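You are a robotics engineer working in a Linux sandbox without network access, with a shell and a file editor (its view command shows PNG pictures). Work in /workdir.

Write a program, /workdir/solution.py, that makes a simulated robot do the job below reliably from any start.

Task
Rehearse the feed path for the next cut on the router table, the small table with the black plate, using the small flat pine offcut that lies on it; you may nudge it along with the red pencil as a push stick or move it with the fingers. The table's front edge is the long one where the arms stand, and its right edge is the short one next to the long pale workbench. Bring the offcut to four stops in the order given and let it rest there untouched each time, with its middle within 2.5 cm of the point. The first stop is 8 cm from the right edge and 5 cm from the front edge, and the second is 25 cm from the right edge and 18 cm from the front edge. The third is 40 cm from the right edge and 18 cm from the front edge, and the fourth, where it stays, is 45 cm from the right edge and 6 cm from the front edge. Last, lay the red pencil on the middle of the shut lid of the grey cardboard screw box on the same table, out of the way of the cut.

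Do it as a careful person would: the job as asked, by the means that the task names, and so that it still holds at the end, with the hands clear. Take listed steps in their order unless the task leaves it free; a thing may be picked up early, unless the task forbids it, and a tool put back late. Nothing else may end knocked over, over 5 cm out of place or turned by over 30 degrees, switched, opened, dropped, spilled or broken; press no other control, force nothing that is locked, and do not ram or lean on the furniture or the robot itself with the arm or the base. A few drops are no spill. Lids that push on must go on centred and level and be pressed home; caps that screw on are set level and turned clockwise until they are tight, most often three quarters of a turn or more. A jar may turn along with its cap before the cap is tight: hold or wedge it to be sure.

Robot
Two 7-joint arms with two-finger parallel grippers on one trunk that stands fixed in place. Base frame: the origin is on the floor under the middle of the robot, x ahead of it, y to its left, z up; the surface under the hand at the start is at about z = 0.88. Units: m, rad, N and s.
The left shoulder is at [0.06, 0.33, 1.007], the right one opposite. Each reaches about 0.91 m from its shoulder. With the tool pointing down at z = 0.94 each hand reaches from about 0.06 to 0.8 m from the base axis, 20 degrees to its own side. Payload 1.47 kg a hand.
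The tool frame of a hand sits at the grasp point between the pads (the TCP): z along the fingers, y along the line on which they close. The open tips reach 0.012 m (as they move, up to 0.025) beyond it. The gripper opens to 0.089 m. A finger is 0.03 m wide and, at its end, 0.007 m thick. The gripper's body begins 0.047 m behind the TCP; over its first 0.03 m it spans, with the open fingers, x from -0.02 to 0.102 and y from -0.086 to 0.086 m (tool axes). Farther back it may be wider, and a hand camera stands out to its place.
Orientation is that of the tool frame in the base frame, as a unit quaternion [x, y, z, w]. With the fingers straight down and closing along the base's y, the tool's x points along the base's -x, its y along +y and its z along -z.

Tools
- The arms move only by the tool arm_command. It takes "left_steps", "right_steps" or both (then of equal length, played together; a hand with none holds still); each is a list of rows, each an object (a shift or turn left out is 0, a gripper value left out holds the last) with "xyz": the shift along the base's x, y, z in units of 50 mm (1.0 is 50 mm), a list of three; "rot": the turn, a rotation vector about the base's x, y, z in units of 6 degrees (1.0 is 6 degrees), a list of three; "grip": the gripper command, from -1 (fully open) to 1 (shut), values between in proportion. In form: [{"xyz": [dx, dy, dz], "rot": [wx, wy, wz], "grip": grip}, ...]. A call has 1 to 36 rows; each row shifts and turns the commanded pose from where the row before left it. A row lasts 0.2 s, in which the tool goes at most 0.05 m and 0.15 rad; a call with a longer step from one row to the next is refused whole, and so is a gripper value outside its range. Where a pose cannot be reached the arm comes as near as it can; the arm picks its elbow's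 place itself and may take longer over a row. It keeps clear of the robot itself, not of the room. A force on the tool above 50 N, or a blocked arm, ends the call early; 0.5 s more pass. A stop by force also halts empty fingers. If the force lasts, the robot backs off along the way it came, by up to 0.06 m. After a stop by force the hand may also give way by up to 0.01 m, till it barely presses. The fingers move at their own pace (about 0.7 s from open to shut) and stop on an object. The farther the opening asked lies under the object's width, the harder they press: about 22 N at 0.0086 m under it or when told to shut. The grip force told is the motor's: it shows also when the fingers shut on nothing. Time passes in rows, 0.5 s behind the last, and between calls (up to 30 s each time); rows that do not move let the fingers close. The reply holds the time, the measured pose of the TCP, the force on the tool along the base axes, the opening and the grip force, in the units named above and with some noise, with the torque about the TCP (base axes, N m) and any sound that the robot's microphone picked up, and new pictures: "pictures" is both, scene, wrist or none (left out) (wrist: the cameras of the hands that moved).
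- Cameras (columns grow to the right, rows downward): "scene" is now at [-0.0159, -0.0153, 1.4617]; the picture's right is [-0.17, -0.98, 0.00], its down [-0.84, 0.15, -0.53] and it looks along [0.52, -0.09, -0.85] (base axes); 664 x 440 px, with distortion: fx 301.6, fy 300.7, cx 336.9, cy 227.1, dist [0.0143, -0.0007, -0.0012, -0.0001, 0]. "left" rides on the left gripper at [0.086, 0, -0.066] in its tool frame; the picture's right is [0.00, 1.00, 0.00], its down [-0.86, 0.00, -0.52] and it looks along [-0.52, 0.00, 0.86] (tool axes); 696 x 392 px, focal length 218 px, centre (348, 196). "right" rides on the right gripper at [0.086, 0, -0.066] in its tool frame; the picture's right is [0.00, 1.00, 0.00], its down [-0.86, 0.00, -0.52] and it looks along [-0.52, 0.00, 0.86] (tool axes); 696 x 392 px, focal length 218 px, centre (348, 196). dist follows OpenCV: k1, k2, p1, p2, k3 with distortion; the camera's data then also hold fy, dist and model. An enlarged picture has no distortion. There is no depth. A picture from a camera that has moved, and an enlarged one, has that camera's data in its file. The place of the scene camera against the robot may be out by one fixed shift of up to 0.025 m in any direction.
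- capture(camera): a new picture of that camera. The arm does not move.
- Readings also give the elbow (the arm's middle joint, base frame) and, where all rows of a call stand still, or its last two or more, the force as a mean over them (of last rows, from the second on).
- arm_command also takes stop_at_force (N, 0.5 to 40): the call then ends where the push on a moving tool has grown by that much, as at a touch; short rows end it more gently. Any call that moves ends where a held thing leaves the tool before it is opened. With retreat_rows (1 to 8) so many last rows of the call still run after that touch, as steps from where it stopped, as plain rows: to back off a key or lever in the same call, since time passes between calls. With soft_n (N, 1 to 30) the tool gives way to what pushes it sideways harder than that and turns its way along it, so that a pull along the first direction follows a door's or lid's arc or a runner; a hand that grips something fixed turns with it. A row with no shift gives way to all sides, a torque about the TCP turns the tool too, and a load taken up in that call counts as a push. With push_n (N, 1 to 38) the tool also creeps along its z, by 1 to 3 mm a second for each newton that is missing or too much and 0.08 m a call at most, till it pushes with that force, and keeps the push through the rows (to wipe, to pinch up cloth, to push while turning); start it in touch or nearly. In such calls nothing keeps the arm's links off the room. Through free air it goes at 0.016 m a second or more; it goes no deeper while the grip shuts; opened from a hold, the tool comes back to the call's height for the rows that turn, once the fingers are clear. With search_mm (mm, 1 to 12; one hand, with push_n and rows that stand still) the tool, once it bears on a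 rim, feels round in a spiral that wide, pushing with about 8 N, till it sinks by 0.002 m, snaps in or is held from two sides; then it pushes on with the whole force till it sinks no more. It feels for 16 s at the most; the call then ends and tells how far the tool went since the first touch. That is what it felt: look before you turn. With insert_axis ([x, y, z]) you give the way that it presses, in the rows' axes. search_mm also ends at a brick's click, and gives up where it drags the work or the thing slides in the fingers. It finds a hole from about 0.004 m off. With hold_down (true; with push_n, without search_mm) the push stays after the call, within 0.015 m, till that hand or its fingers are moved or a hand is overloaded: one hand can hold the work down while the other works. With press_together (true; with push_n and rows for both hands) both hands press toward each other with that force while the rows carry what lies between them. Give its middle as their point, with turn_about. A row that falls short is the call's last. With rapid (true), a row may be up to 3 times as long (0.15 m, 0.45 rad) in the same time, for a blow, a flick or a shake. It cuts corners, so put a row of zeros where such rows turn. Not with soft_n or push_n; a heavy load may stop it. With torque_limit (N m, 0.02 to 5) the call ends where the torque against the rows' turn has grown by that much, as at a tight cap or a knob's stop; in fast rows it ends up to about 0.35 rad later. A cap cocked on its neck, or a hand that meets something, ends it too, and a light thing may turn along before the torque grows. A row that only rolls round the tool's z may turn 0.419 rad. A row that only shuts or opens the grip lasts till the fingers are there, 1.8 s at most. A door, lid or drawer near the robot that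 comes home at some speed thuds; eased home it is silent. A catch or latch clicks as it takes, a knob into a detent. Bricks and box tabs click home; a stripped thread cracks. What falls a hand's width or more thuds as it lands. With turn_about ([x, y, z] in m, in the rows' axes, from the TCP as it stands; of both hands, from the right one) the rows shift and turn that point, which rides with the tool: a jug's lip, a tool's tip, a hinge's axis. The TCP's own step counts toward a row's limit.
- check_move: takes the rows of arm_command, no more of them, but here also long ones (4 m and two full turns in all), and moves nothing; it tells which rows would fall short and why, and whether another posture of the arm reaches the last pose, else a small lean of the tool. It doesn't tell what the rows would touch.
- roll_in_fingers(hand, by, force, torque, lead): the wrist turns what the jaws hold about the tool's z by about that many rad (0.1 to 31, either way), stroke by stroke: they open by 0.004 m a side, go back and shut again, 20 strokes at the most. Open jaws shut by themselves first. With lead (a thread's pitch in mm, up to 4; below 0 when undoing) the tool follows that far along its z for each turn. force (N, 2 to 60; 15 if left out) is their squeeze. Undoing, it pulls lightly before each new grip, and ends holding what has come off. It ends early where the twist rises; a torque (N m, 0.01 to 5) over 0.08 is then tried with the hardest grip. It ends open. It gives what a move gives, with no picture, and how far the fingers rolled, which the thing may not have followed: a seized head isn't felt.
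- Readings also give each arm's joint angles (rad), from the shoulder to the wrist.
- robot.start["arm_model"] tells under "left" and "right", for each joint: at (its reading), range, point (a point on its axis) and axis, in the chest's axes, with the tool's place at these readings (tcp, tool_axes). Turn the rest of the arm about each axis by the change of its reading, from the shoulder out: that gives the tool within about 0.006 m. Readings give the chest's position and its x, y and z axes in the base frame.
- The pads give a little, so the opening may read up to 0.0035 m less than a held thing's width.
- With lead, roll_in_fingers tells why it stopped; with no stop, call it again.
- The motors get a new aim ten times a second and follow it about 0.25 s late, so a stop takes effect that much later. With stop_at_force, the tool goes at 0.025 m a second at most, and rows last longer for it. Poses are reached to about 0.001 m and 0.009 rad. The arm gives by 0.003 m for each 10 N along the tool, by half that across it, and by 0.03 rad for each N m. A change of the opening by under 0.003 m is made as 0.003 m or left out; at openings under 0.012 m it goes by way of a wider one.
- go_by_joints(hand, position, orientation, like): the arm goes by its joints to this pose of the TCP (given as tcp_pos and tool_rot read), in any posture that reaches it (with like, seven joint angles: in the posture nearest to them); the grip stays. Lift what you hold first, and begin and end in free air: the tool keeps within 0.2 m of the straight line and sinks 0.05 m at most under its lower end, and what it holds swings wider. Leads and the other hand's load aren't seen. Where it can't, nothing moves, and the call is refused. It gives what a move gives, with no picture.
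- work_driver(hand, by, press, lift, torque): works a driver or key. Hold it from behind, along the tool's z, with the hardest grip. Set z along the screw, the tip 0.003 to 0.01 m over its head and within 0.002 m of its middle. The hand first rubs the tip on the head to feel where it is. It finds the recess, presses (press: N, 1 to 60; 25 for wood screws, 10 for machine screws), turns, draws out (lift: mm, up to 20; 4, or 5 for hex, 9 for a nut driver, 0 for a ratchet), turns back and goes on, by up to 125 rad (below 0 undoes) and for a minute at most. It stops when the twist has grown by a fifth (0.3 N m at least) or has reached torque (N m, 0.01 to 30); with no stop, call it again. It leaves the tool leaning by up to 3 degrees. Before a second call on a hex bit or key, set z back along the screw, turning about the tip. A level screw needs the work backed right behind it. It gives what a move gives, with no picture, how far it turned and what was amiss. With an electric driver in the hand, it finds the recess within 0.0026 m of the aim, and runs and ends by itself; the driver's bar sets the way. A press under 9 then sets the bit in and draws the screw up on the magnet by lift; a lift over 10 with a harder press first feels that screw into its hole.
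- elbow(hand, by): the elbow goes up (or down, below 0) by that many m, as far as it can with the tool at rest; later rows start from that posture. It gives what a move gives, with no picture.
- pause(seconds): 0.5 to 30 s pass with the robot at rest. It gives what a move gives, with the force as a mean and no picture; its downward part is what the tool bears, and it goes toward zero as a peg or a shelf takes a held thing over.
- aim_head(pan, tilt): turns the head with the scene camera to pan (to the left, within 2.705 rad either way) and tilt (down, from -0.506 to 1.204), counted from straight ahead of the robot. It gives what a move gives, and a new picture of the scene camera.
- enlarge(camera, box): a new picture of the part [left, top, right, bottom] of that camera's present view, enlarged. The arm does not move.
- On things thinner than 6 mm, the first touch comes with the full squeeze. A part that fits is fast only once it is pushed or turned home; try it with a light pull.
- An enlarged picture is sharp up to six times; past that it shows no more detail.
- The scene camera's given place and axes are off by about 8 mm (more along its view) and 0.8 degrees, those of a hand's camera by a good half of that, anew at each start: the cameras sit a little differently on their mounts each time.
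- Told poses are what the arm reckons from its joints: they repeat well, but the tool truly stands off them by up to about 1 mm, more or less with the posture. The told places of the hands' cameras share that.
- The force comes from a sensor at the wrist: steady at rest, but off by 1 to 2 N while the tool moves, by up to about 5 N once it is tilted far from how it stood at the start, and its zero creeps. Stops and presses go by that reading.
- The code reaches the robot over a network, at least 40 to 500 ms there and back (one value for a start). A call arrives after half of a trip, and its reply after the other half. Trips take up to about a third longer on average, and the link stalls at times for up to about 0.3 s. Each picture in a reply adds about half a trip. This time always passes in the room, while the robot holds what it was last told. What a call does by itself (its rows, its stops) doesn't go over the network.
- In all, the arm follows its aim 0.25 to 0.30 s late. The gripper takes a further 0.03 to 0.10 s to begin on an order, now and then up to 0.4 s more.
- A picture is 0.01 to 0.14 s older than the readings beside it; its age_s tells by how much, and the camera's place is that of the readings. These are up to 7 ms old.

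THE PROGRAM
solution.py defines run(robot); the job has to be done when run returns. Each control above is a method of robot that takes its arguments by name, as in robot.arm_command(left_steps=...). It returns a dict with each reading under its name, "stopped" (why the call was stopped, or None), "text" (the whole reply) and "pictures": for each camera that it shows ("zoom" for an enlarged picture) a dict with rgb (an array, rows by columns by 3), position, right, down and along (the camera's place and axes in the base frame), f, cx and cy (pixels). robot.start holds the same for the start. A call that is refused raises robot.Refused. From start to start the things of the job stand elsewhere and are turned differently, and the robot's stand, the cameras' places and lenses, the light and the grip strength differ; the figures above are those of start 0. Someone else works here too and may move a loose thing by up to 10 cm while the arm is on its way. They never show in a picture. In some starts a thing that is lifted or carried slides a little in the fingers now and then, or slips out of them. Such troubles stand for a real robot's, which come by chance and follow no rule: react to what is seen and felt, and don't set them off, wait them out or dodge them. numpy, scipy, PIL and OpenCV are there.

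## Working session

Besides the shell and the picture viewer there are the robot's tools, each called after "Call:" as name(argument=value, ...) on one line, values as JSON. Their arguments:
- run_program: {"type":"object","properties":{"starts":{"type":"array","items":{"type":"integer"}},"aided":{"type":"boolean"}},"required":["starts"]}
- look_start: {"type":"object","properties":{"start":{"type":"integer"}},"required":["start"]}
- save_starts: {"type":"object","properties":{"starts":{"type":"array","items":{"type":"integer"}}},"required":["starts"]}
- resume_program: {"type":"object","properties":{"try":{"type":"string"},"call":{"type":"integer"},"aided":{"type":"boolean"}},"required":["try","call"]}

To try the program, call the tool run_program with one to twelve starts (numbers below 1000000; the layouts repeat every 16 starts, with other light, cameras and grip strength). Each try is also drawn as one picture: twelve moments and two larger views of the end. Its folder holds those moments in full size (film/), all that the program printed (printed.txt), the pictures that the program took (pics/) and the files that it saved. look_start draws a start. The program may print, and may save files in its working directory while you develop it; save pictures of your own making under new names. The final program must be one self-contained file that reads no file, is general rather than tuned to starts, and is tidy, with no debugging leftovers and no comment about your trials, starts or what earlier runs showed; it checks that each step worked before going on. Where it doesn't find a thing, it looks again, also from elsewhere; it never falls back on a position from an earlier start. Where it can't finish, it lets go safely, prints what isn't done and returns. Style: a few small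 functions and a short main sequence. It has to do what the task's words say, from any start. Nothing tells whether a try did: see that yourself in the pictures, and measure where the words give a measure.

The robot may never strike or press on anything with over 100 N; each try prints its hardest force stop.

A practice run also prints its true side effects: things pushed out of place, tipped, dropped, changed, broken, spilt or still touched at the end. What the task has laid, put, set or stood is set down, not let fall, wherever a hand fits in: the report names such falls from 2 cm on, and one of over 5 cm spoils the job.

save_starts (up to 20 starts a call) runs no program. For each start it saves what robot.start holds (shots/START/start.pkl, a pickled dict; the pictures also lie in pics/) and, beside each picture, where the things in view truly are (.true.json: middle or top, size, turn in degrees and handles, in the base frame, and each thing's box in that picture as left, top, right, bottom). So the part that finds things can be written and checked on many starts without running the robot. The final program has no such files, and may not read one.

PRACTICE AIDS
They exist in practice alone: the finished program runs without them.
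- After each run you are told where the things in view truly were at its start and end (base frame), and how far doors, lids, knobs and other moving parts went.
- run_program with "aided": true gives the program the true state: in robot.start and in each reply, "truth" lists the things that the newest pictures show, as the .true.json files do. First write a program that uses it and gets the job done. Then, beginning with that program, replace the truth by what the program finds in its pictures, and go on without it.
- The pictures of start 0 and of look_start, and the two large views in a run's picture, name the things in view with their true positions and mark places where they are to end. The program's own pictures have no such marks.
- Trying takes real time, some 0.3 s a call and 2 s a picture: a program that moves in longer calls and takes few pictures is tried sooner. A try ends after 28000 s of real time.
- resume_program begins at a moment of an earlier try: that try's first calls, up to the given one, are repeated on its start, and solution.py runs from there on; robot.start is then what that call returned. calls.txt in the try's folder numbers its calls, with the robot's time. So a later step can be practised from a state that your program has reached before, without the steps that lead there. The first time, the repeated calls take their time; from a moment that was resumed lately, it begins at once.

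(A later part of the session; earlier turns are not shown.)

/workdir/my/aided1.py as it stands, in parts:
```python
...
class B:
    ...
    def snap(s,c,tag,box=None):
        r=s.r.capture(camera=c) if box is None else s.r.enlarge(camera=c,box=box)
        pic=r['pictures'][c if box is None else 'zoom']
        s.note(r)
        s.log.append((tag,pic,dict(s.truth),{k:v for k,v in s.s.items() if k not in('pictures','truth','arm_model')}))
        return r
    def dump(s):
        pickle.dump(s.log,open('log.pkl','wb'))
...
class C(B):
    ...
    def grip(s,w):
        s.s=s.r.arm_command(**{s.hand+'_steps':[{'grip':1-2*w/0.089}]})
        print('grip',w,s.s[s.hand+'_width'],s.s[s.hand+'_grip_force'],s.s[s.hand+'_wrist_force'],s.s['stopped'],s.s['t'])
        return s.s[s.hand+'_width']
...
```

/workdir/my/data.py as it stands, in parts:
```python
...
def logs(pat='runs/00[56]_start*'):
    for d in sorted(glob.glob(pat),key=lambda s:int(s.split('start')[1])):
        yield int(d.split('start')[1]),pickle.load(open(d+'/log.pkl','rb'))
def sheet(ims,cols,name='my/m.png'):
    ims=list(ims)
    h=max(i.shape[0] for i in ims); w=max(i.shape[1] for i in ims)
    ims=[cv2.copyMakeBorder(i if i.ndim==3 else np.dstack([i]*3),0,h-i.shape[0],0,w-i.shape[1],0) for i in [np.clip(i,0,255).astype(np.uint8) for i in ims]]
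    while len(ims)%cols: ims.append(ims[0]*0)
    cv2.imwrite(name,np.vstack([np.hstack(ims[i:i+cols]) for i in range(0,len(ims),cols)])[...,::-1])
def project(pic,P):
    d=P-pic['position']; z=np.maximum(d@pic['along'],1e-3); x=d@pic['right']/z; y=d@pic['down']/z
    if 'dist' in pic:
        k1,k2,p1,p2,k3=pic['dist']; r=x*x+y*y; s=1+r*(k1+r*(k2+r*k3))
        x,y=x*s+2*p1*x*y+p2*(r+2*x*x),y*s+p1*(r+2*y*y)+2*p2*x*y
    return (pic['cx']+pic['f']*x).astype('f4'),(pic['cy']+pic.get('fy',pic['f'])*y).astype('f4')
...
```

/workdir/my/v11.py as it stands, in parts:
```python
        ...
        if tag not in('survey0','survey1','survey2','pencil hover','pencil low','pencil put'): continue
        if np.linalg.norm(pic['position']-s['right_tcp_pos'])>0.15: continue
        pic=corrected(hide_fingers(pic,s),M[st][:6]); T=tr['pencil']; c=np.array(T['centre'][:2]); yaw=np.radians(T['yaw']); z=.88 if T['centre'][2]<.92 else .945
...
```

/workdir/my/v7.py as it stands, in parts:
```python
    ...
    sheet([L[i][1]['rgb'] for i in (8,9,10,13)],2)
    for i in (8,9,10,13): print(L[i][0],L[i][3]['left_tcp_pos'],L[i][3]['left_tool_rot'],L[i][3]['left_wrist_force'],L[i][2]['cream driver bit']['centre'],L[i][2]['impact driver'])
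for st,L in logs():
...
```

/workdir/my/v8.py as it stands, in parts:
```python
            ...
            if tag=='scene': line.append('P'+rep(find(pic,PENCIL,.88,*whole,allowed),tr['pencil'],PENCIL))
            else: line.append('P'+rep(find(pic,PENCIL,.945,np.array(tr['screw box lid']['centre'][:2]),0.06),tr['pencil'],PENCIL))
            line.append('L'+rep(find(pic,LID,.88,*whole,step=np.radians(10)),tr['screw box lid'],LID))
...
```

```bash
cd /workdir; cat > my/final.py <<'E'
"""Rehearse the feed path on the router table with the pine offcut, then lay the pencil on the screw box."""
from collections import namedtuple

import cv2
import numpy as np
from scipy.optimize import least_squares
from scipy.spatial.transform import Rotation

# Points on the table are (from the front edge, from the right edge). All lengths are in metres.
STOPS = [(0.05, 0.08), (0.18, 0.25), (0.18, 0.40), (0.06, 0.45)]
SIDINGS = [(0.06, 0.26), (0.27, 0.26)]  # room to lay a thing aside, clear of all stops
OPEN_DEPTH = 0.22                       # behind this, other tools may stand close or overhang
TABLE_SIZE = np.array([0.45, 0.70])
TABLE_Z = 0.88
LID_Z = TABLE_Z + 0.065

HOVER, CLOSE, GRASP = 0.11, 0.055, 0.026  # heights of the TCP over the surface that a thing lies on
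LIFT = 0.014
REACH = 0.66
FULL_OPENING = 0.089
TOLERANCE = 0.012
TRIES = 8
GOOD_MATCH = 0.58

# The right hand's views of the table, mirrored for the left: offset from the plate's middle, heading, tilt.
VIEWS = [((-0.125, -0.13), 0.0, 0.3), ((-0.04, -0.23), np.pi / 2, 0.0), ((-0.11, -0.15), 2.9, 0.3)]

# The table's front and right edges, then the plate's four: the axis that each one crosses, where to expect it
# from the plate's middle, on which side it is lighter, and how far to follow it each way.
EDGES = [(0, -0.245, 1, 0.33), (1, -0.35, 1, 0.22),
         (0, -0.127, -1, 0.14), (0, 0.127, 1, 0.14), (1, -0.159, -1, 0.11), (1, 0.159, 1, 0.11)]

# How a thing looks from above. tint weighs the log of red, green and blue; its outline shows at all the given
# heights; it looks the same after the given turn; patches are (x, y, length, width, tint), painted in order.
Shape = namedtuple('Shape', 'name tint heights turn patches width opening', defaults=(0, FULL_OPENING))
PLATE = Shape('black plate', (1, 0, 0), [0], np.pi, [(0, 0, 0.294, 0.358, 1), (0, 0, 0.254, 0.318, 0)])
OFFCUT = Shape('offcut', (0, 1, -1), [0, 0.018], np.pi, [(0, 0, 0.094, 0.074, 0), (0, 0, 0.07, 0.05, 1)],
               width=0.05, opening=0.08)
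PENCIL = Shape('pencil', (1, -1, 0), [0.004], np.pi, [(0, 0, 0.16, 0.024, 0), (0, 0, 0.136, 0.008, 1)],
               width=0.007, opening=0.032)
LID = Shape('screw box', (1, 0, 0), [0], 2 * np.pi,
            [(0, 0.003, 0.078, 0.104, 1), (0, 0.008, 0.041, 0.028, 0),        # card, window
             (0, 0.05, 0.02, 0.012, 0), (0, 0.053, 0.078, 0.008, 0),          # thumb notch, open front
             (0.02, -0.033, 0.016, 0.018, 0.4), (-0.003, -0.029, 0.024, 0.004, 0.4),
             (-0.015, -0.038, 0.042, 0.008, 0.6)])                            # print

Place = namedtuple('Place', 'xy yaw z')


class Trouble(Exception):
    """A step can't be finished."""


# ---------------------------------------------------------------- geometry

def wrap(angle):
    return (angle + np.pi) % (2 * np.pi) - np.pi


def turned(xy, yaw):
    c, s = np.cos(yaw), np.sin(yaw)
    return np.asarray(xy) @ np.array([[c, s], [-s, c]])


def to_base(frame, xy):
    return frame.xy + turned(xy, frame.yaw)


def to_frame(frame, xy):
    return turned(xy - frame.xy, -frame.yaw)


def gap(a, b):
    """The least distance between two points or lists of points."""
    return np.linalg.norm(np.atleast_2d(a)[:, None] - np.atleast_2d(b), axis=-1).min()


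def pencil_line(place):
    return to_base(place, np.linspace((-0.088, 0), (0.088, 0), 20))


def grid(half, pitch):
    rows, columns = (np.arange(-n, n + 1) * pitch for n in np.ceil(np.broadcast_to(half, 2) / pitch))
    return np.stack(np.meshgrid(rows, columns, indexing='ij'), -1)


def tool(heading, tilt=0.0):
    """Fingers down, the camera's side facing the heading and raised by the tilt."""
    return Rotation.from_euler('ZYX', [heading, -tilt, np.pi])


# ---------------------------------------------------------------- seeing

def axes(pic):
    return np.array([pic['right'], pic['down'], pic['along']])


def corrected(pic, mount):
    """The picture with its camera shifted and turned by the mount's error."""
    right, down, along = Rotation.from_rotvec(mount[3:]).as_matrix() @ axes(pic)
    return dict(pic, position=pic['position'] + mount[:3] @ axes(pic), right=right, down=down, along=along)


def in_camera(pic, xy, z):
    return (np.insert(xy, 2, z, axis=-1) - pic['position']) @ axes(pic).T


def project(pic, xy, z):
    ray = in_camera(pic, xy, z)
    scale = pic['f'] / np.maximum(ray[..., 2], 1e-3)
    return np.float32(pic['cx'] + ray[..., 0] * scale), np.float32(pic['cy'] + ray[..., 1] * scale)


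def top_view(pic, tint, xy, z):
    """The picture's tint at these points of a level plane; NaN where it doesn't show them."""
    image = np.where(pic.get('hidden', False), np.nan, np.log(pic['rgb'] + 60.0) @ tint)
    return cv2.remap(np.float32(image), *project(pic, xy, z), cv2.INTER_LINEAR, borderValue=np.nan)


def stencil(shape, yaw, pitch):
    """The turned shape's pattern, less its mean, and the weight of each of its points."""
    x, y, length, width, ground = shape.patches[0]
    half = abs(turned([[length, width], [length, -width]], yaw)).max(0) / 2 + np.hypot(x, y)
    local = turned(grid(half, pitch), -yaw)
    covers = [np.clip((np.divide(p[2:4], 2) - abs(local - p[:2])) / pitch + 0.5, 0, 1).prod(-1)
              for p in shape.patches]
    pattern = ground
    for cover, patch in zip(covers, shape.patches):
        pattern = pattern + cover * (patch[4] - pattern)
    weight = covers[0] / covers[0].sum()
    return pattern - (weight * pattern).sum(), weight


def match(pic, shape, near, span, yaws, pitch, table):
    """The score and place of the best correlation. Faint and partly hidden matches score less."""
    xy = near.xy + grid(span + np.hypot(*shape.patches[0][2:4]) / 2, pitch)
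    view = np.min([top_view(pic, shape.tint, xy, near.z + height) for height in shape.heights], 0)
    seen = ~np.isnan(view)
    if table and near.z == table.z:
        seen &= (abs(to_frame(table, xy) - TABLE_SIZE / 2) < TABLE_SIZE / 2 - 0.003).all(-1)
    view, seen, within = np.where(seen, view, 0), np.float32(seen), (abs(xy - near.xy) <= span).all(-1)
    best = -1, near
    for yaw in yaws:
        pattern, weight = stencil(shape, yaw, pitch)
        terms = [(seen, 1), (view, 1), (view ** 2, 1), (seen, pattern), (view, pattern)]
        n, v, vv, p, vp = (cv2.filter2D(image, -1, weight * kernel) for image, kernel in terms)
        mean = v / np.maximum(n, 1e-3)
        spread = np.maximum(vv - mean * v, 0) + 0.04 ** 2
        score = within * (vp - mean * p) / np.sqrt(spread * (weight * pattern ** 2).sum())
        peak = np.unravel_index(score.argmax(), score.shape)
        if score[peak] > best[0]:
            best = score[peak], Place(xy[peak], yaw, near.z)
    return best


def find(pic, shape, near, span, table=None):
    """The thing's place within the span of the given one and on its level, or None."""
    step = np.radians(6)
    _, rough = match(pic, shape, near, span, np.arange(-shape.turn / 2, shape.turn / 2, step), 0.003, table)
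    score, place = match(pic, shape, rough, 0.012, rough.yaw + np.linspace(-step, step, 13), 0.001, table)
    return place if score > GOOD_MATCH else None


def edge_rays(pic, plate, axis, offset, sign, extent):
    """Rays, in the camera's axes, to the sharpest step in lightness at each centimetre of one edge."""
    local = grid([0.025, extent], 0.001)[:, ::10] + [offset, 0]
    xy = to_base(plate, local[..., ::-1] if axis else local)
    view = np.exp(top_view(pic, (1, 0, 0), xy, plate.z))
    step = np.maximum(sign * (view[4:] - view[:-4]), 0)
    clear = step.max(0) > 15
    step, xy = step[:, clear], xy[2:-2, clear]
    weight = (step ** 2 * (abs(np.arange(len(step))[:, None] - step.argmax(0)) <= 3))[..., None]
    return in_camera(pic, (weight * xy).sum(0) / weight.sum(0), plate.z)


def fit_edges(pics, plate):
    """Make the edges agree in all pictures of one camera. Gives the error of its mount, the table's
    front right corner, and for each edge how many points lie on it."""
    rays = [[edge_rays(pic, plate, *edge) for pic in pics] for edge in EDGES]
    guess = np.r_[np.zeros(6), plate.yaw, [edge[1] for edge in EDGES]]
    slack = np.repeat([0.003, 0.004, 0.05, 0.02], [3, 3, 1, len(EDGES)])

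    def misses(x):
        cameras = [corrected(pic, x[:6]) for pic in pics]
        for edge, offset, bundles in zip(EDGES, x[7:], rays):
            ways = [(camera['position'], bundle @ axes(camera)) for camera, bundle in zip(cameras, bundles)]
            hits = np.vstack([eye + way * (plate.z - eye[2]) / way[:, 2:] for eye, way in ways])
            yield to_frame(plate._replace(yaw=x[6]), hits[:, :2])[:, edge[0]] - offset

    def cost(x, scale):
        return np.r_[np.arctan(np.concatenate(list(misses(x))) / scale), (x - guess) / slack]

    x = guess
    for scale in (0.01, 0.002):
        x = least_squares(cost, x, x_scale=0.01, args=(scale,)).x
    corner = Place(plate.xy + turned(x[7:9], x[6]), x[6], plate.z)
    return x[:6], corner, [(abs(miss) < 0.002).sum() for miss in misses(x)]


# ---------------------------------------------------------------- moving

class Hand:
    """One arm with its gripper and its camera."""

    def __init__(self, robot, name):
        self.robot, self.name = robot, name
        self.side = 1 if name == 'left' else -1
        self.shoulder = np.array([0.06, 0.33 * self.side])
        self.mount = np.zeros(6)
        self.parked = False
        self.read(robot.start)

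    def read(self, reply):
        position = np.array(reply[self.name + '_tcp_pos'])
        self.xy, self.z = position[:2], position[2]
        self.rotation = Rotation.from_quat(reply[self.name + '_tool_rot'])
        ahead = self.rotation.apply([1, 0, 0])
        self.heading, self.tilt = np.arctan2(ahead[1], ahead[0]), np.arcsin(ahead[2])
        self.width = reply[self.name + '_width']
        self.holding = self.width > 0.003 and reply[self.name + '_grip_force'] > 3

    def bearing(self, xy):
        return np.arctan2(*(xy - self.shoulder)[::-1])

    def twist(self, xy, heading):
        return wrap(heading - self.bearing(xy))

    def reaches(self, xy):
        return gap(xy, self.shoulder) <= REACH

    def drawn_in(self, xy, radius):
        return self.shoulder + (xy - self.shoulder) * min(1, radius / gap(xy, self.shoulder))

    def play(self, rows, **guard):
        """Run the rows; False if they were cut short."""
        self.parked = False
        for first in range(0, len(rows), 36):
            reply = self.robot.arm_command(**{self.name + '_steps': rows[first:first + 36]}, **guard)
            self.read(reply)
            if reply['stopped']:
                return False
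        return True

    def grip(self, opening):
        self.play([{'grip': 1 - 2 * min(opening / FULL_OPENING, 1)}])

    def move(self, xy, z, heading=None, tilt=0.0, step=0.04, **guard):
        """Go in a straight line, turning the way that keeps the wrist in its range. True on arrival."""
        heading = self.heading if heading is None else heading
        turn = (self.bearing(xy) + self.twist(xy, heading)
                - self.bearing(self.xy) - self.twist(self.xy, self.heading))
        shift, lean = np.r_[xy - self.xy, z - self.z], tilt - self.tilt
        count = int(max(np.linalg.norm(shift) / step, np.hypot(turn, lean) / 0.12)) + 1
        poses = [tool(self.heading + turn * k / count, self.tilt + lean * k / count) for k in range(1, count + 1)]
        self.play([{'xyz': (shift / count / 0.05).tolist(), 'rot': ((b * a.inv()).as_rotvec(degrees=True) / 6).tolist()}
                   for a, b in zip([self.rotation] + poses, poses)], **guard)
        return gap(self.xy, xy) < 0.006 and abs(self.z - z) < 0.004

    def let_go(self):
        """Lower what the fingers hold till it touches down, release it, and rise clear of it."""
        if self.holding:
            self.move(self.xy, TABLE_Z + GRASP - 0.004, step=0.0015, stop_at_force=3)
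            self.grip(self.width + 0.026)
        self.move(self.xy, self.z + 0.03)
        self.move(self.drawn_in(self.xy, 0.62), self.z + 0.055)
        self.grip(FULL_OPENING)

    def park(self):
        """Go up and out to the side, with the elbow up."""
        if self.parked:
            return
        if self.z < 1.05:
            self.move(self.drawn_in(self.xy, 0.6), 1.06)
        xy, z, heading = np.array([0.36, 0.45 * self.side]), 1.18, 0.4 * self.side
        posture = [-self.side * self.bearing(xy), -0.1, 0, 1.9, 0, 1.3, self.side * self.twist(xy, heading)]
        try:
            self.read(self.robot.go_by_joints(hand=self.name, position=[*xy.tolist(), z],
                                              orientation=tool(heading).as_quat().tolist(), like=posture))
        except self.robot.Refused:
            self.move(xy, z, heading)
        self.parked = True

    def look(self):
        """A picture from the hand's camera, with the parts marked that the gripper hides."""
        pic = corrected(self.robot.capture(camera=self.name)['pictures'][self.name], self.mount)
        length = 0.028 - 2.7 * (self.width - 0.019) ** 2
        tips = self.rotation.apply([[0.022, side * self.width / 2, length] for side in (-1, 1)]) + [*self.xy, self.z]
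        (left, right), (top, _) = project(pic, tips[:, :2], tips[:, 2])
        rows, columns = np.indices(pic['rgb'].shape[:2])
        below, outside = rows - top, np.maximum(left - columns, columns - right)
        return dict(pic, hidden=(rows > 310) | (below > 0) & (outside > -12) & (outside < 40 + 1.2 * below))

    def look_from(self, plate, view, z=1.2):
        (x, y), heading, tilt = view
        self.move(to_base(plate, (x, -self.side * y)), z, plate.yaw - self.side * heading, tilt)
        return self.look()


# ---------------------------------------------------------------- the job

def find_plate(robot):
    for pan in (0.0, 0.4, -0.4):
        pic = robot.aim_head(pan=pan, tilt=0.95)['pictures']['scene']
        plate = find(pic, PLATE, Place(np.array([0.55, 0.0]), 0.0, TABLE_Z), 0.35)
        if plate:
            return plate
    raise Trouble("the router table wasn't found")


def survey(hand, plate):
    """Calibrate the hand's camera on the table's edges, and give the table's front right corner."""
    for z in (1.18, 1.14, 1.22):
        pics = [hand.look_from(plate, view, z) for view in VIEWS]
        mount, corner, support = fit_edges(pics, find(pics[0], PLATE, plate, 0.06) or plate)
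        if sum(support) > 200 and (hand.name == 'left' or min(support[:2]) > 20):
            hand.mount = hand.mount + mount
            return corner
    raise Trouble("the table's edges couldn't be measured")


class Work:
    """The measured table, and the hands that take turns over it."""

    def __init__(self, robot, left, right):
        self.robot, self.left, self.right = robot, left, right
        left.park()
        right.park()
        self.plate = find_plate(robot)
        self.table = survey(right, self.plate)

    def place(self, point):
        """A point of the table, for a thing that lies parallel to the front edge."""
        return Place(to_base(self.table, point), self.table.yaw + np.pi / 2, TABLE_Z)

    def use(self, hand):
        (self.left if hand is self.right else self.right).park()
        if not hand.mount.any():
            survey(hand, self.plate)
        return hand

    def spot(self, pic, shape, z=TABLE_Z):
        return find(pic, shape, self.place(TABLE_SIZE / 2)._replace(z=z), 0.35, self.table)

    def search(self, shape, z=TABLE_Z):
        """Look over the table from one side after another till the thing shows."""
        for view in VIEWS * 2:
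            place = self.spot(self.use(self.right).look_from(self.plate, view), shape, z)
            if place:
                return place
        raise Trouble(f"the {shape.name} wasn't found")

    def heading(self, hand, place):
        """Of the two ways along the thing, the one that twists the wrist less and spares the tools at the back."""
        def cost(heading):
            twist = abs(hand.twist(place.xy, heading))
            at_back = to_frame(self.table, place.xy)[0] > 0.26 and np.cos(heading - self.table.yaw) > 0.5
            return twist + 3 * at_back + 6 * (twist > 2.8)
        return min(place.yaw, place.yaw + np.pi, key=cost)

    def approach(self, shape, place):
        """Hover over the thing, following it if it lies elsewhere. Gives the hand and the exact place, or None."""
        for _ in range(3):
            hand = self.use(self.right if self.right.reaches(place.xy) else self.left)
            hand.move(hand.drawn_in(place.xy, 0.62), place.z + HOVER, self.heading(hand, place))
            expected, place = place, find(hand.look(), shape, place, 0.13, self.table)
            if not place or gap(place.xy, expected.xy) < 0.015:
                break
        return hand, place

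    def grasp(self, hand, shape, place):
        """Close the fingers on the thing, after a last look that it still lies there. True if they hold it."""
        hand.grip(shape.opening)
        if not hand.move(place.xy, place.z + CLOSE, self.heading(hand, place), stop_at_force=5):
            return False
        seen = find(hand.look(), shape, place, 0.03, self.table)
        if not seen or gap(seen.xy, place.xy) > TOLERANCE:
            return False
        if not hand.move(place.xy, place.z + GRASP, step=0.004, stop_at_force=5):
            return False
        hand.grip(0)
        return hand.holding and abs(hand.width - shape.width) < 0.005

    def in_the_open(self, place):
        """The nearest point to the place that is out from among the tools at the back."""
        front, right = to_frame(self.table, place.xy)
        return to_base(self.table, (min(front, OPEN_DEPTH), right)) if place.z == TABLE_Z else place.xy

    def route(self, hand, start, goal, lift):
        """A low way to the goal: out into the open, across the table, and up only in front of the box."""
        out, heading = self.in_the_open(start), self.heading(hand, goal)
        legs = [(start.xy, start.z + 0.004, None), (out, start.z + 0.004, None), (out, start.z + lift, None)]
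        if goal.z == start.z:
            return legs + [(goal.xy, goal.z + lift, heading)]
        foot = to_base(goal, (0, 0.12))
        return legs + [(foot, start.z + lift, heading), (foot, goal.z + LIFT, None), (goal.xy, goal.z + LIFT, None)]

    def siding(self, other):
        return max(map(self.place, SIDINGS), key=lambda place: gap(pencil_line(place), other))

    def shift(self, shape, place, goal, other):
        """One try at moving the thing to the goal, past the points that the other loose thing takes up."""
        hand, place = self.approach(shape, place)
        if not place:
            return
        if not hand.reaches(goal.xy):
            goal = self.siding(other)
        passes_offcut = shape is PENCIL and gap(np.linspace(place.xy, goal.xy, 20), other) < 0.14
        if self.grasp(hand, shape, place):
            for xy, z, heading in self.route(hand, place, goal, 0.026 if passes_offcut else LIFT):
                if not (hand.move(xy, z + GRASP, heading, step=0.02) and hand.holding):
                    break
        hand.let_go()


def feed(work, stop):
    """Bring the offcut to the stop, with the pencil out of the way, and see that it rests there."""
    goal = work.place(stop)
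    for _ in range(TRIES):
        offcut = work.search(OFFCUT)
        if gap(offcut.xy, goal.xy) < TOLERANCE:
            work.robot.pause(seconds=2)
            return offcut
        pencil = work.spot(work.right.look(), PENCIL)
        taken = pencil_line(pencil) if pencil else goal.xy
        if pencil and gap(taken, [offcut.xy, work.in_the_open(offcut), goal.xy]) < 0.07:
            work.shift(PENCIL, pencil, work.siding(offcut.xy), offcut.xy)
        else:
            work.shift(OFFCUT, offcut, goal, taken)
    raise Trouble("the offcut couldn't be brought to its stop")


def stow_pencil(work):
    """Lay the pencil across the middle of the lid, and see that it lies there."""
    lid = None
    for _ in range(TRIES):
        hand, lid = work.approach(LID, lid or work.search(LID, LID_Z))
        if not lid:
            continue
        pencil = find(hand.look(), PENCIL, lid, 0.07)
        if pencil and gap(pencil.xy, lid.xy) < TOLERANCE:
            return
        work.shift(PENCIL, pencil or work.search(PENCIL), lid, work.place(STOPS[-1]).xy)
    raise Trouble("the pencil couldn't be laid on the lid")


def run(robot):
    hands = [Hand(robot, 'left'), Hand(robot, 'right')]
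    to_do = [f'stop {n + 1}' for n in range(len(STOPS))] + ['pencil on the lid', 'last check of the offcut']
    try:
        work = Work(robot, *hands)
        for stop in STOPS:
            front, right = to_frame(work.table, feed(work, stop).xy) * 100
            print(f'{to_do.pop(0)}: {right:.1f} cm from the right edge, {front:.1f} cm from the front edge')
        stow_pencil(work)
        to_do.pop(0)
        feed(work, STOPS[-1])
    except (Trouble, robot.Refused) as trouble:
        print(f"Not done: {', '.join(to_do)} ({trouble})")
    for hand in hands:
        if hand.holding:
            hand.let_go()
        hand.park()
E
cat > my/dbg.py <<'E'


# ======== development wrapper
import pickle as _pk, time as _tm
_run = run
def run(robot):
    log=[]; truth={}; lines=[]
    def note(r):
        for t in r.get('truth') or []: truth[t['name']]=t
    note(robot.start)
    class Spy:
        start=robot.start; Refused=robot.Refused
        def __getattr__(s,n):
            def call(**k):
                r=getattr(robot,n)(**k); note(r)
                if n in('arm_command','go_by_joints'):
                    h=k.get('hand') or ('left' if 'left_steps' in k else 'right')
                    lines.append('%s %s n=%d %s t=%.1f pos=%s w=%.4f gf=%.1f F=%s q=%s %s'%(n[:3],h[0],len(k.get(h+'_steps',[])),k.get('stop_at_force',''),r['t'],r[h+'_tcp_pos'],r[h+'_width'],r[h+'_grip_force'],r[h+'_wrist_force'],r[h+'_joint angles'],r['stopped'] or ''))
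                return r
            return call
    g=globals(); _match=match; _move=Hand.move; _feed=feed; _fit=fit_edges
    def m(pic,shape,near,span,yaws,pitch,table):
        t=_tm.process_time(); s,p=_match(pic,shape,near,span,yaws,pitch,table)
        if pitch<0.002:
            T=truth.get({'offcut':'pine scrap','pencil':'pencil','screw box':'screw box lid'}.get(shape.name))
            e=np.round((p.xy-T['centre'][:2])*1000) if T else None
            lines.append('  FIND %d %s z=%.3f score %.2f at %s yaw %.0f err %s'%(len(log),shape.name,p.z,s,np.round(p.xy,3),np.degrees(p.yaw),e))
            log.append((shape.name,pic,dict(truth),dict(score=s,xy=p.xy,yaw=p.yaw,z=p.z,table=table and tuple(table))))
        return s,p
    def mv(s,xy,z,*a,**k):
        ok=_move(s,xy,z,*a,**k)
        if not ok: lines.append('  SHORT of %s %.3f'%(np.round(xy,3),z))
        return ok
    def fd(work,stop):
        r=_feed(work,stop)
        if 'pine scrap' in truth: lines.append('STOP %s true-goal %s'%(stop,np.round((np.array(truth['pine scrap']['centre'][:2])-np.array(truth['router table top']['top'][:2])+[.19,.35]-stop)*1000)))
        return r
    def ft(pics,plate):
        r=_fit(pics,plate); lines.append('FIT %s %s %s'%(np.round(r[0]*1000,1),r[1],[int(i) for i in r[2]])); return r
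    g.update(match=m,feed=fd,fit_edges=ft); Hand.move=mv
    try: _run(Spy())
    finally:
        open('trace.txt','w').write('\n'.join(lines)+'\n'); _pk.dump(log,open('finds.pkl','wb'))
E
cat > my/t5.py <<'E'
import sys,time,pickle; sys.path.insert(0,'my')
from data import logs,sheet
from final import *
np.set_printoptions(suppress=True,precision=1,linewidth=200)
ims=[]
for st,L in logs():
    t=L[0][2]['router table top']['top']; org=np.array([t[0]-.19,t[1]-.35])
    t0=time.time()
    sc,pl=match(L[0][1],PLATE,Place(np.array([0.55,0]),0,.88),0.35,np.radians(np.arange(-90,90,6)),0.003,None)
    sc,pl=match(L[0][1],PLATE,pl,0.012,pl.yaw+np.radians(np.arange(-6,7,1)),0.001,None)
    t1=time.time()-t0
    class R:
        def capture(s,camera): return {'pictures':{camera:s.pic}}
    def look(i,mount=np.zeros(6)):
        r=R(); r.start=L[i][3]; r.pic=L[i][1]; h=Hand(r,'right'); h.mount=mount; return h.look()
    pics=[look(i) for i in (1,2,3)]
    p2=find(pics[0],PLATE,pl,0.06)
    mount,corner,sup=fit_edges(pics,p2)
    print(st,'%.2f'%sc,'%.1fs'%t1,(corner.xy-org)*1000,np.degrees(corner.yaw).round(2),mount*1000,[int(s) for s in sup])
    if st in(11,12):
        for i in (1,5,6,13):
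            p=look(i,mount); im=p['rgb'].copy(); im[p['hidden'],1]=160; ims.append(im)
sheet(ims,2)
E
python3 my/t5.py
```

```text
0 0.91 2.4s [-5.  -1.4] -0.03 [ 0.   1.8 -2.6  2.5 -6.  -0.1] [131, 75, 65, 15, 68, 44]
1 0.80 3.5s [-2.5 -3. ] 0.17 [ 1.3  0.8 -0.6 -3.6  1.8  2.8] [132, 57, 65, 17, 69, 43]
2 0.84 3.0s [-6.2 -1.9] 0.09 [-1.5 -2.3  1.5 -7.8 -7.3  3.9] [129, 78, 65, 35, 68, 45]
3 0.85 3.9s [-5.4 -3.8] 0.14 [ 2.1  1.7  2.2 -0.3 -5.8 -2. ] [124, 71, 58, 16, 68, 42]
4 0.68 3.4s [-2.7 -3.4] 0.02 [ 0.5  0.1  0.6 -1.3 -9.6  9. ] [128, 51, 65, 16, 69, 44]
5 0.93 3.4s [-4.6 -4.2] -0.02 [ 2.7  1.5  2.6  2.6 -2.2  6.1] [133, 77, 55, 15, 68, 42]
6 0.77 3.4s [-5.1  0.5] 0.06 [ 0.2  5.2  7.7  6.6  3.6 -0.9] [134, 20, 65, 15, 68, 42]
7 0.66 2.4s [-5.5  0.2] -0.31 [ 5.8 -1.2  7.3  5.  -1.1  4.1] [132, 80, 64, 13, 57, 41]
8 0.79 2.8s [-5.7 -2.2] 0.06 [-0.6  3.7  5.7  1.6 -1.5 -1.5] [133, 24, 65, 16, 69, 42]
9 0.83 2.7s [-4.6 -1.9] -0.19 [ 2.1  3.3  0.6  6.1  3.3 -0.9] [132, 68, 65, 14, 57, 43]
10 0.80 2.4s [-4.1 -1.4] -0.12 [ 2.6  0.5 -3.   2.5 -2.5  3.7] [132, 71, 65, 16, 68, 44]
11 0.91 3.1s [-3.3 -2.3] 0.08 [ 0.1  1.6 10.6  8.7 -2.5 -7.4] [123, 44, 65, 15, 69, 41]
12 0.75 2.7s [-4.2 -1.8] 0.09 [ -1.    5.7 -12.1  -1.3  -2.6  -2.5] [134, 80, 64, 14, 69, 29]
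13 0.81 3.1s [-4.2 -0.8] -0.12 [ -3.6  -0.8 -10.3   1.6   0.9   4.4] [133, 75, 65, 26, 69, 43]
```

View /workdir/my/m.png

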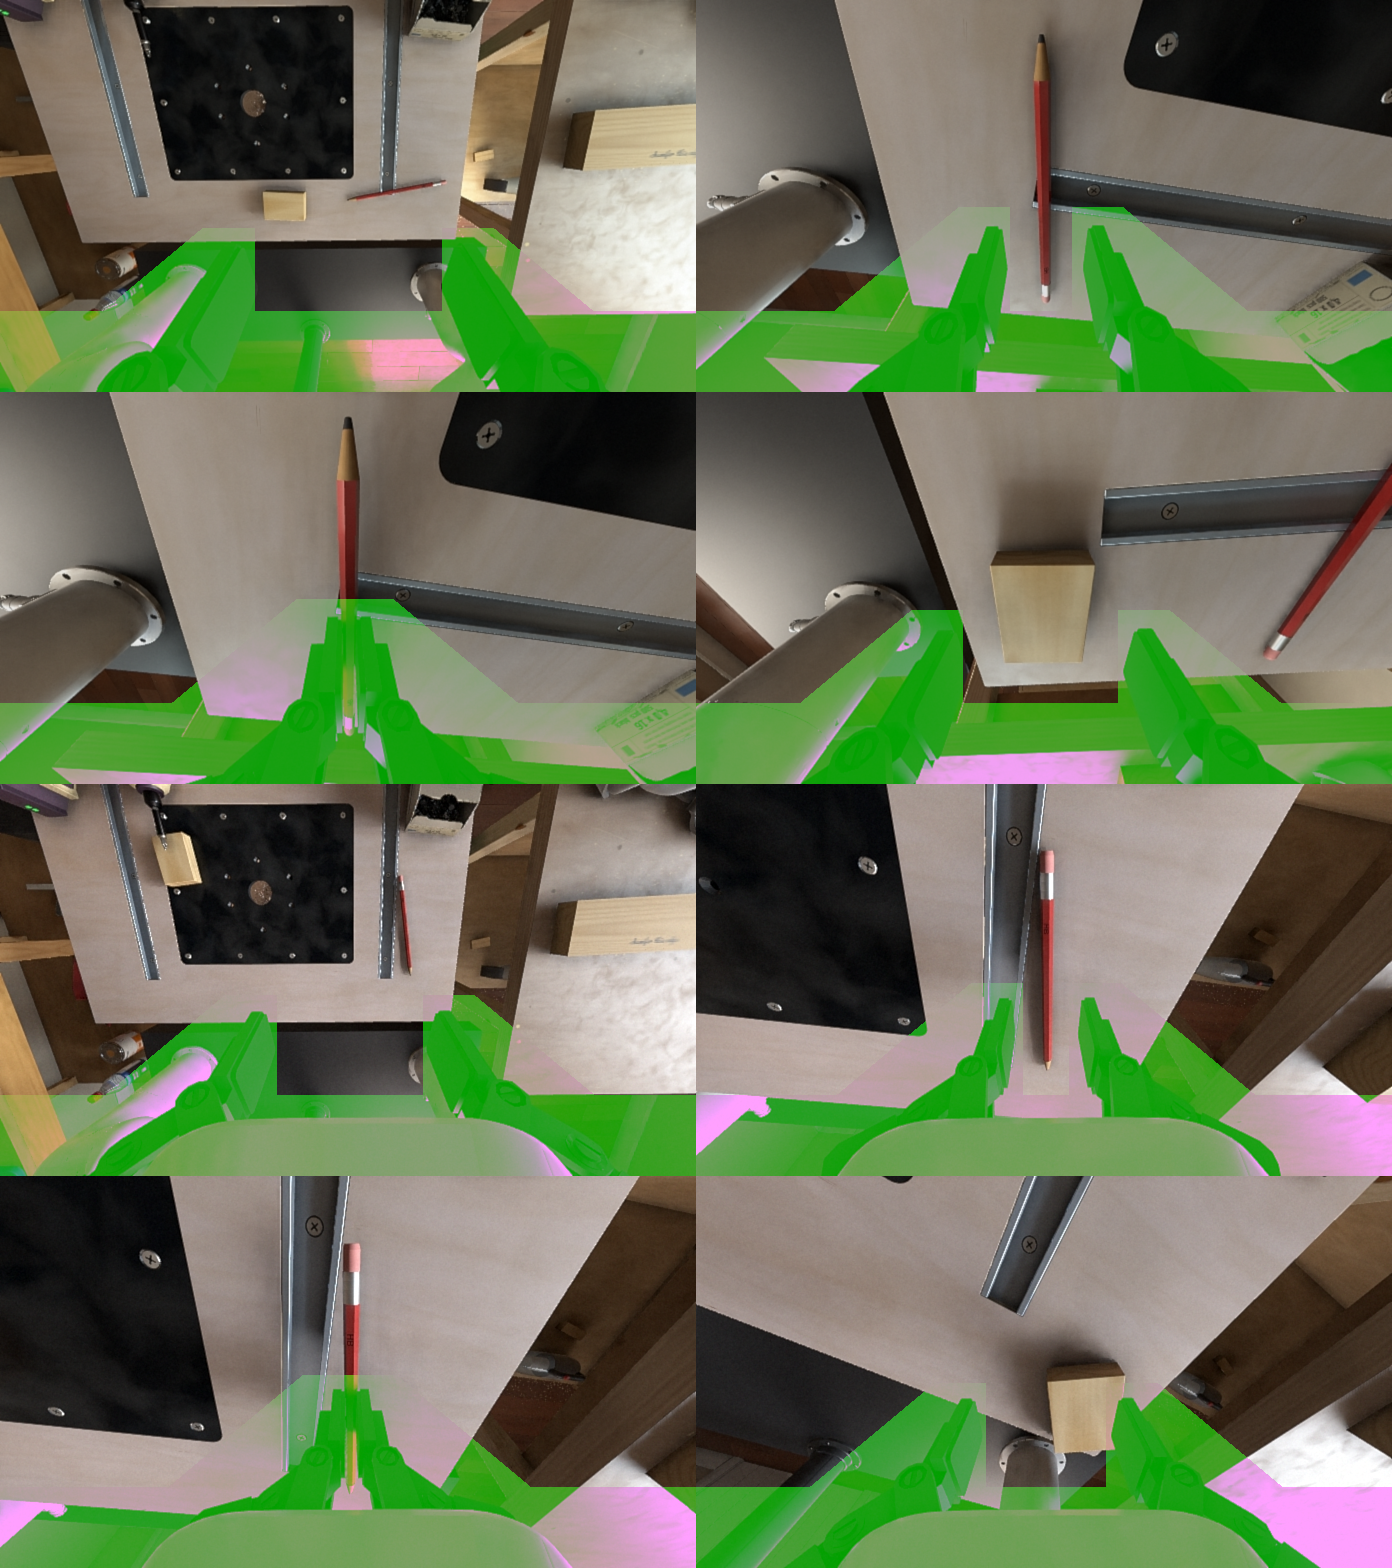

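```bash
cd /workdir; cat > my/t6.py <<'E'
import sys,time,pickle; sys.path.insert(0,'my')
from data import logs,sheet
from final import *
ims=[]
for st,L in logs():
    t=L[0][2]['router table top']['top']; org=np.array([t[0]-.19,t[1]-.35])
    if st in(4,7,6,8):
        xy=org+[.24,.35]+grid([.27,.42],0.002)
        for i in (0,1,2):
            ims.append(cv2.remap(L[i][1]['rgb'],*project(L[i][1],xy,.88),cv2.INTER_LINEAR)[::-1,::-1])
        print(st,L[0][1]['dist'],L[0][1]['f'],L[0][1]['fy'])
sheet(ims,3)
E
python3 my/t6.py
```

```text
4 [ 0.0143 -0.0007 -0.0012 -0.0001  0.    ] 290.4 289.6
6 [ 0.0143 -0.0007 -0.0012 -0.0001  0.    ] 290.4 289.5
7 [ 0.0143 -0.0007 -0.0012 -0.0001  0.    ] 259.0 258.3
8 [ 0.0143 -0.0007 -0.0012 -0.0001  0.    ] 287.8 287.0
```

View /workdir/my/m.png

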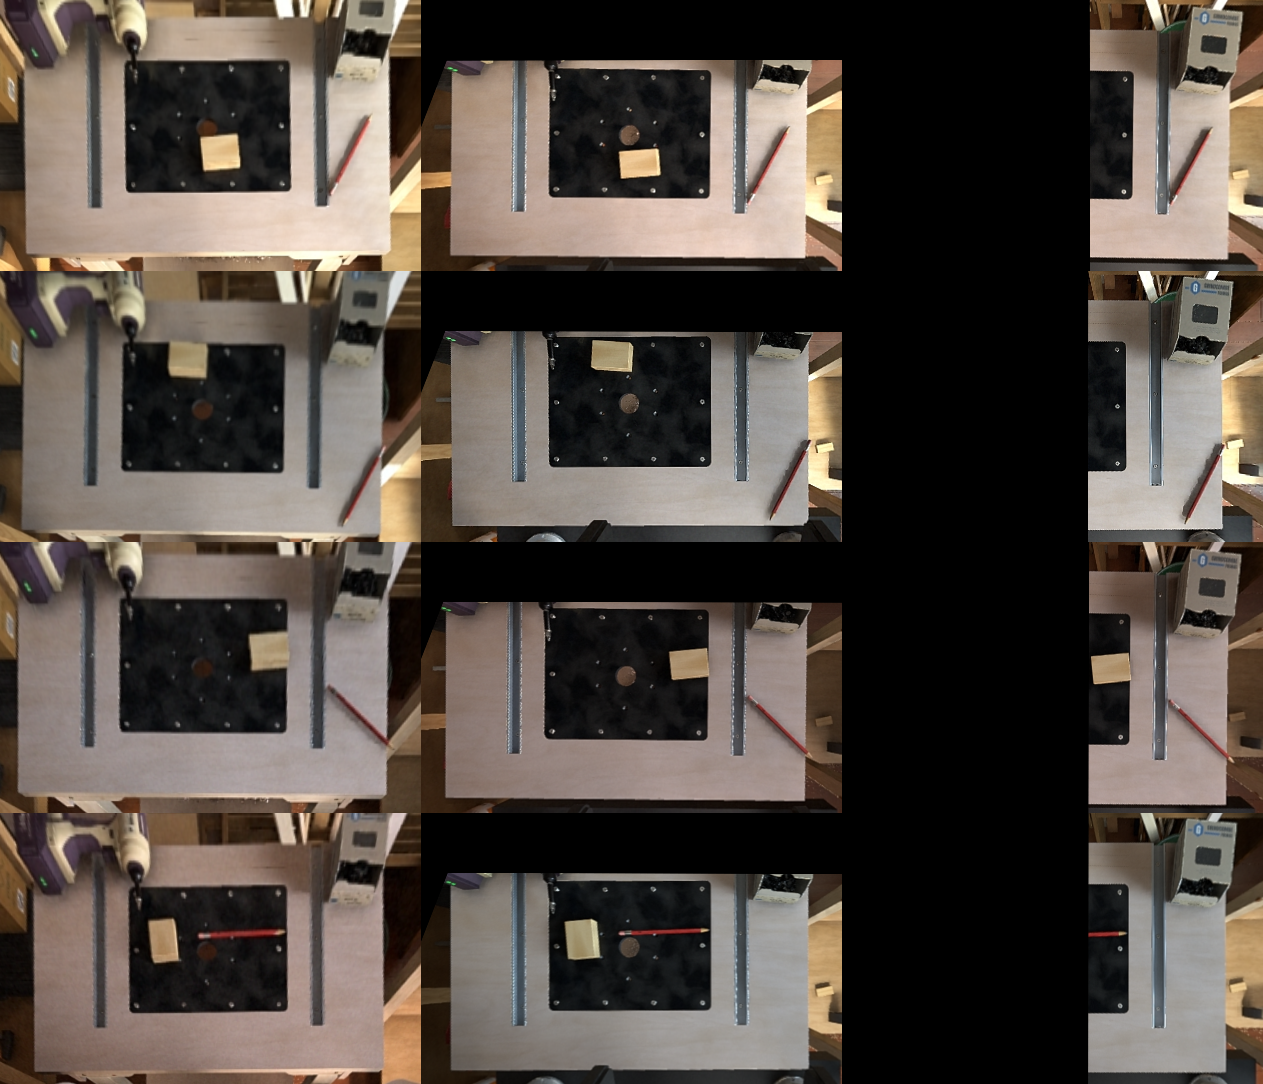

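```bash
cd /workdir; sed -i 's/view = np.exp(top_view(pic, (1, 0, 0), xy, plate.z))/view = np.exp(top_view(pic, PLATE.tint, xy, plate.z))/' my/final.py
cat > my/t7.py <<'E'
import sys,time,pickle; sys.path.insert(0,'my')
from data import logs,sheet
import final
from final import *
np.set_printoptions(suppress=True,precision=1,linewidth=200)
out={}
for st,L in logs():
    t=L[0][2]['router table top']['top']; org=np.array([t[0]-.19,t[1]-.35])
    class R:
        def capture(s,camera): return {'pictures':{camera:s.pic}}
    def look(i,mount=np.zeros(6)):
        r=R(); r.start=L[i][3]; r.pic=L[i][1]; h=Hand(r,'right'); h.mount=mount; return h.look()
    pics=[look(i) for i in (1,2,3)]
    for tint in [(0,0,1),(-.5,0,1.5),(-1,0,2)]:
        final.PLATE=P=PLATE._replace(tint=tint,patches=[(0,0,.314,.378,1),(0,0,.254,.318,0)])
        sc,pl=match(L[0][1],P,Place(org+[.24,.35],0,.88),0.05,np.radians(np.arange(-3,4,1)),0.003,None)
        fs,_=match(dict(L[0][1],hidden=cv2.circle(np.zeros((440,664),'u1'),tuple(int(a) for a in project(L[0][1],pl.xy,.88)),75,1,-1)>0),P,Place(np.array([.55,0]),0,.88),0.35,np.radians(np.arange(-90,90,15)),0.008,None)
        s2,p2=match(pics[0],P,pl,0.05,np.radians(np.arange(-3,4,1)),0.003,None)
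        mount,corner,sup=fit_edges(pics,p2)
        out.setdefault(tint,[]).append([sc*100,fs*100,s2*100,*((corner.xy-org)*1000),np.degrees(corner.yaw)*10,*sup])
for k,v in out.items():
    v=np.array(v); print(k,'\n min',v.min(0),'\n max',v.max(0),'\n std',v.std(0))
E
python3 my/t7.py
```

```text
(0, 0, 1) 
 min [ 75.7  39.8  73.7  -6.2  -4.3  -2.6 124.   35.   57.   13.   57.   29. ] 
 max [ 92.   54.3  89.2  -2.5  -0.    1.7 134.   79.   66.   44.   69.   45. ] 
 std [ 4.7  3.6  4.4  1.   1.2  1.3  2.4 11.8  2.1  8.9  3.2  3.8]
(-0.5, 0, 1.5) 
 min [ 75.4  40.3  74.4  -6.2  -4.3  -2.6 124.   34.   57.   13.   57.   29. ] 
 max [ 90.   54.8  88.4  -2.5   0.4   1.7 134.   80.   66.   44.   69.   45. ] 
 std [ 4.3  3.4  4.1  1.   1.3  1.3  2.4 11.8  2.   8.8  3.   3.8]
(-1, 0, 2) 
 min [ 74.6  41.6  74.6  -6.1  -4.3  -2.5 125.   45.   57.   13.   57.   29. ] 
 max [ 87.9  55.   87.3  -2.5   0.7   1.7 134.   80.   65.   44.   69.   45. ] 
 std [4.  3.3 3.9 1.  1.3 1.2 2.7 8.8 2.  8.9 3.  3.7]
```

```bash
cd /workdir; python3 - <<'E'
s=open('my/final.py').read()
s=s.replace("PLATE = Shape('black plate', (1, 0, 0), [0], np.pi, [(0, 0, 0.294, 0.358, 1), (0, 0, 0.254, 0.318, 0)])","PLATE = Shape('black plate', (-1, 0, 2), [0], np.pi, [(0, 0, 0.314, 0.378, 1), (0, 0, 0.254, 0.318, 0)])")
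open('my/final.py','w').write(s)
E
cat my/final.py my/dbg.py > solution.py
```

```text
(no output)
```

Call:
run_program(starts=[16,28], aided=true)

```text
start 16: the program ran to its end; ended at 289 s after 167 calls; force stops 0; side effects: none; picture: runs/007_start16/film.png
truly, at the start (base frame, m): pine scrap middle [0.24, -0.205, 0.889], turned -83.0 degrees; router table front edge top [0.25, 0.0, 0.88], turned -90.0 degrees; black insert plate top [0.4, 0.0, 0.88], turned -90.0 degrees; router table top top [0.4, 0.0, 0.88], turned -90.0 degrees; pencil middle [0.341, -0.337, 0.884], turned -178.0 degrees; screw box lid middle [0.601, -0.289, 0.945], turned to -0.0 degrees (shut 0.0, open 150.0); front left middle plate screw middle [0.338, 0.049, 0.873], slid to -0.0 (shut 0.0, open 0.008); front right middle plate screw middle [0.337, -0.047, 0.873], slid to -0.0 (shut 0.0, open 0.008); front left corner plate screw middle [0.338, 0.145, 0.873], slid to -0.0 (shut 0.0, open 0.008); cream driver bit middle [0.557, 0.133, 0.909], turned to -0.0 degrees (shut 0.0, open 360.0); front right corner plate screw middle [0.337, -0.143, 0.873], slid to -0.0 (shut 0.0, open 0.008); cream driver trigger middle [0.61, 0.185, 0.911], slid to -0.0 (shut 0.0, open 0.008); cream driver direction switch middle [0.631, 0.174, 0.907], slid to -0.004 (shut -0.004, open 0.004); impact driver middle [0.633, 0.198, 0.915], turned -85.0 degrees; screw box middle [0.592, -0.288, 0.912], turned -96.0 degrees; thick pine board middle [0.39, -0.66, 0.897], turned -87.0 degrees
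truly, at the end (base frame, m): pine scrap middle [0.263, 0.099, 0.889], turned -90.0 degrees; router table front edge top [0.25, 0.0, 0.88], turned -90.0 degrees; black insert plate top [0.4, 0.0, 0.88], turned -90.0 degrees; router table top top [0.4, 0.0, 0.88], turned -90.0 degrees; pencil middle [0.605, -0.283, 0.95], turned -95.0 degrees; screw box lid middle [0.601, -0.289, 0.945], turned to -0.0 degrees (shut 0.0, open 150.0); thick pine board middle [0.39, -0.66, 0.897], turned -87.0 degrees; five amp hour battery middle [0.616, 0.31, 0.917], turned -85.0 degrees; screw box middle [0.592, -0.288, 0.912], turned -96.0 degrees; grey rag middle [0.617, -0.617, 0.908], its own corners [[0.582, -0.555, 0.885], [0.681, -0.627, 0.887], [0.522, -0.73, 0.915], [0.654, -0.593, 0.944]], 20% lying open; front left corner plate screw middle [0.338, 0.145, 0.873], slid to -0.0 (shut 0.0, open 0.008); front right corner plate screw middle [0.337, -0.143, 0.873], slid to -0.0 (shut 0.0, open 0.008)
truly, parts that move: screw box lid turns from 0 (shut) to 150 (open) degrees: -0 at the start, -0 to -0 on the way, -0 at the end; front left middle plate screw slides from 0 (shut) to 8 (open) mm: -0 at the start, -0 to -0 on the way, -0 at the end; front right middle plate screw slides from 0 (shut) to 8 (open) mm: -0 at the start, -0 to -0 on the way, -0 at the end; front left corner plate screw slides from 0 (shut) to 8 (open) mm: -0 at the start, -0 to -0 on the way, -0 at the end; cream driver bit turns from 0 (shut) to 360 (open) degrees: -0 at the start, -0 to -0 on the way, -0 at the end; front right corner plate screw slides from 0 (shut) to 8 (open) mm: -0 at the start, -0 to -0 on the way, -0 at the end; cream driver trigger slides from 0 (shut) to 8 (open) mm: -0 at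 the start, -0 to -0 on the way, -0 at the end; cream driver direction switch slides from -4 (shut) to 4 (open) mm: -4 at the start, -4 to -4 on the way, -4 at the end
stop 1: 7.9 cm from the right edge, 5.1 cm from the front edge
stop 2: 25.1 cm from the right edge, 18.2 cm from the front edge
stop 3: 40.3 cm from the right edge, 18.1 cm from the front edge
stop 4: 45.4 cm from the right edge, 5.9 cm from the front edge

start 28: the program ran to its end; ended at 289 s after 159 calls; force stops 0; side effects: none; picture: runs/007_start28/film.png
truly, at the start (base frame, m): pine scrap middle [0.545, 0.178, 0.889], turned 7.0 degrees; router table front edge top [0.3, 0.05, 0.88], turned -90.0 degrees; black insert plate top [0.45, 0.05, 0.88], turned -90.0 degrees; router table top top [0.45, 0.05, 0.88], turned -90.0 degrees; pencil middle [0.437, -0.202, 0.884], turned -171.0 degrees; screw box lid middle [0.651, -0.239, 0.945], turned to -0.0 degrees (shut 0.0, open 150.0); cream driver bit middle [0.607, 0.183, 0.909], turned to -0.0 degrees (shut 0.0, open 360.0); screw box middle [0.642, -0.238, 0.912], turned -96.0 degrees; cream driver trigger middle [0.66, 0.235, 0.911], slid to -0.0 (shut 0.0, open 0.008); impact driver middle [0.683, 0.248, 0.915], turned -85.0 degrees; five amp hour battery middle [0.666, 0.36, 0.917], turned -85.0 degrees
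truly, at the end (base frame, m): pine scrap middle [0.316, 0.149, 0.889], turned 90.0 degrees; router table front edge top [0.3, 0.05, 0.88], turned -90.0 degrees; black insert plate top [0.45, 0.05, 0.88], turned -90.0 degrees; router table top top [0.45, 0.05, 0.88], turned -90.0 degrees; pencil middle [0.653, -0.234, 0.95], turned -96.0 degrees; screw box lid middle [0.651, -0.239, 0.945], turned to -0.0 degrees (shut 0.0, open 150.0); thick pine board middle [0.44, -0.61, 0.897], turned -87.0 degrees; five amp hour battery middle [0.666, 0.36, 0.917], turned -85.0 degrees; left side plate screw middle [0.499, 0.194, 0.873], slid to -0.0 (shut 0.0, open 0.008); grey rag middle [0.667, -0.567, 0.908], its own corners [[0.632, -0.505, 0.885], [0.731, -0.577, 0.887], [0.572, -0.68, 0.915], [0.704, -0.543, 0.944]], 20% lying open
truly, parts that move: screw box lid turns from 0 (shut) to 150 (open) degrees: -0 at the start, -0 to -0 on the way, -0 at the end; cream driver bit turns from 0 (shut) to 360 (open) degrees: -0 at the start, -0 to -0 on the way, -0 at the end; cream driver trigger slides from 0 (shut) to 8 (open) mm: -0 at the start, -0 to -0 on the way, -0 at the end; chamfer bit turns from 0 (shut) to 360 (open) degrees: -0 at the start, -0 to -0 on the way, -0 at the end; right side plate screw slides from 0 (shut) to 8 (open) mm: -0 at the start, -0 to -0 on the way, -0 at the end; back right corner plate screw slides from 0 (shut) to 8 (open) mm: -0 at the start, -0 to -0 on the way, -0 at the end; front right corner plate screw slides from 0 (shut) to 8 (open) mm: -0 at the start, -0 to -0 on the way, -0 at the end; front right middle plate screw slides from 0 (shut) to 8 (open) mm: -0 at the start, -0 to -0 on the way, -0 at the end
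stop 1: 7.6 cm from the right edge, 5.0 cm from the front edge
stop 2: 25.0 cm from the right edge, 18.0 cm from the front edge
stop 3: 40.1 cm from the right edge, 17.9 cm from the front edge
stop 4: 45.1 cm from the right edge, 6.0 cm from the front edge
```

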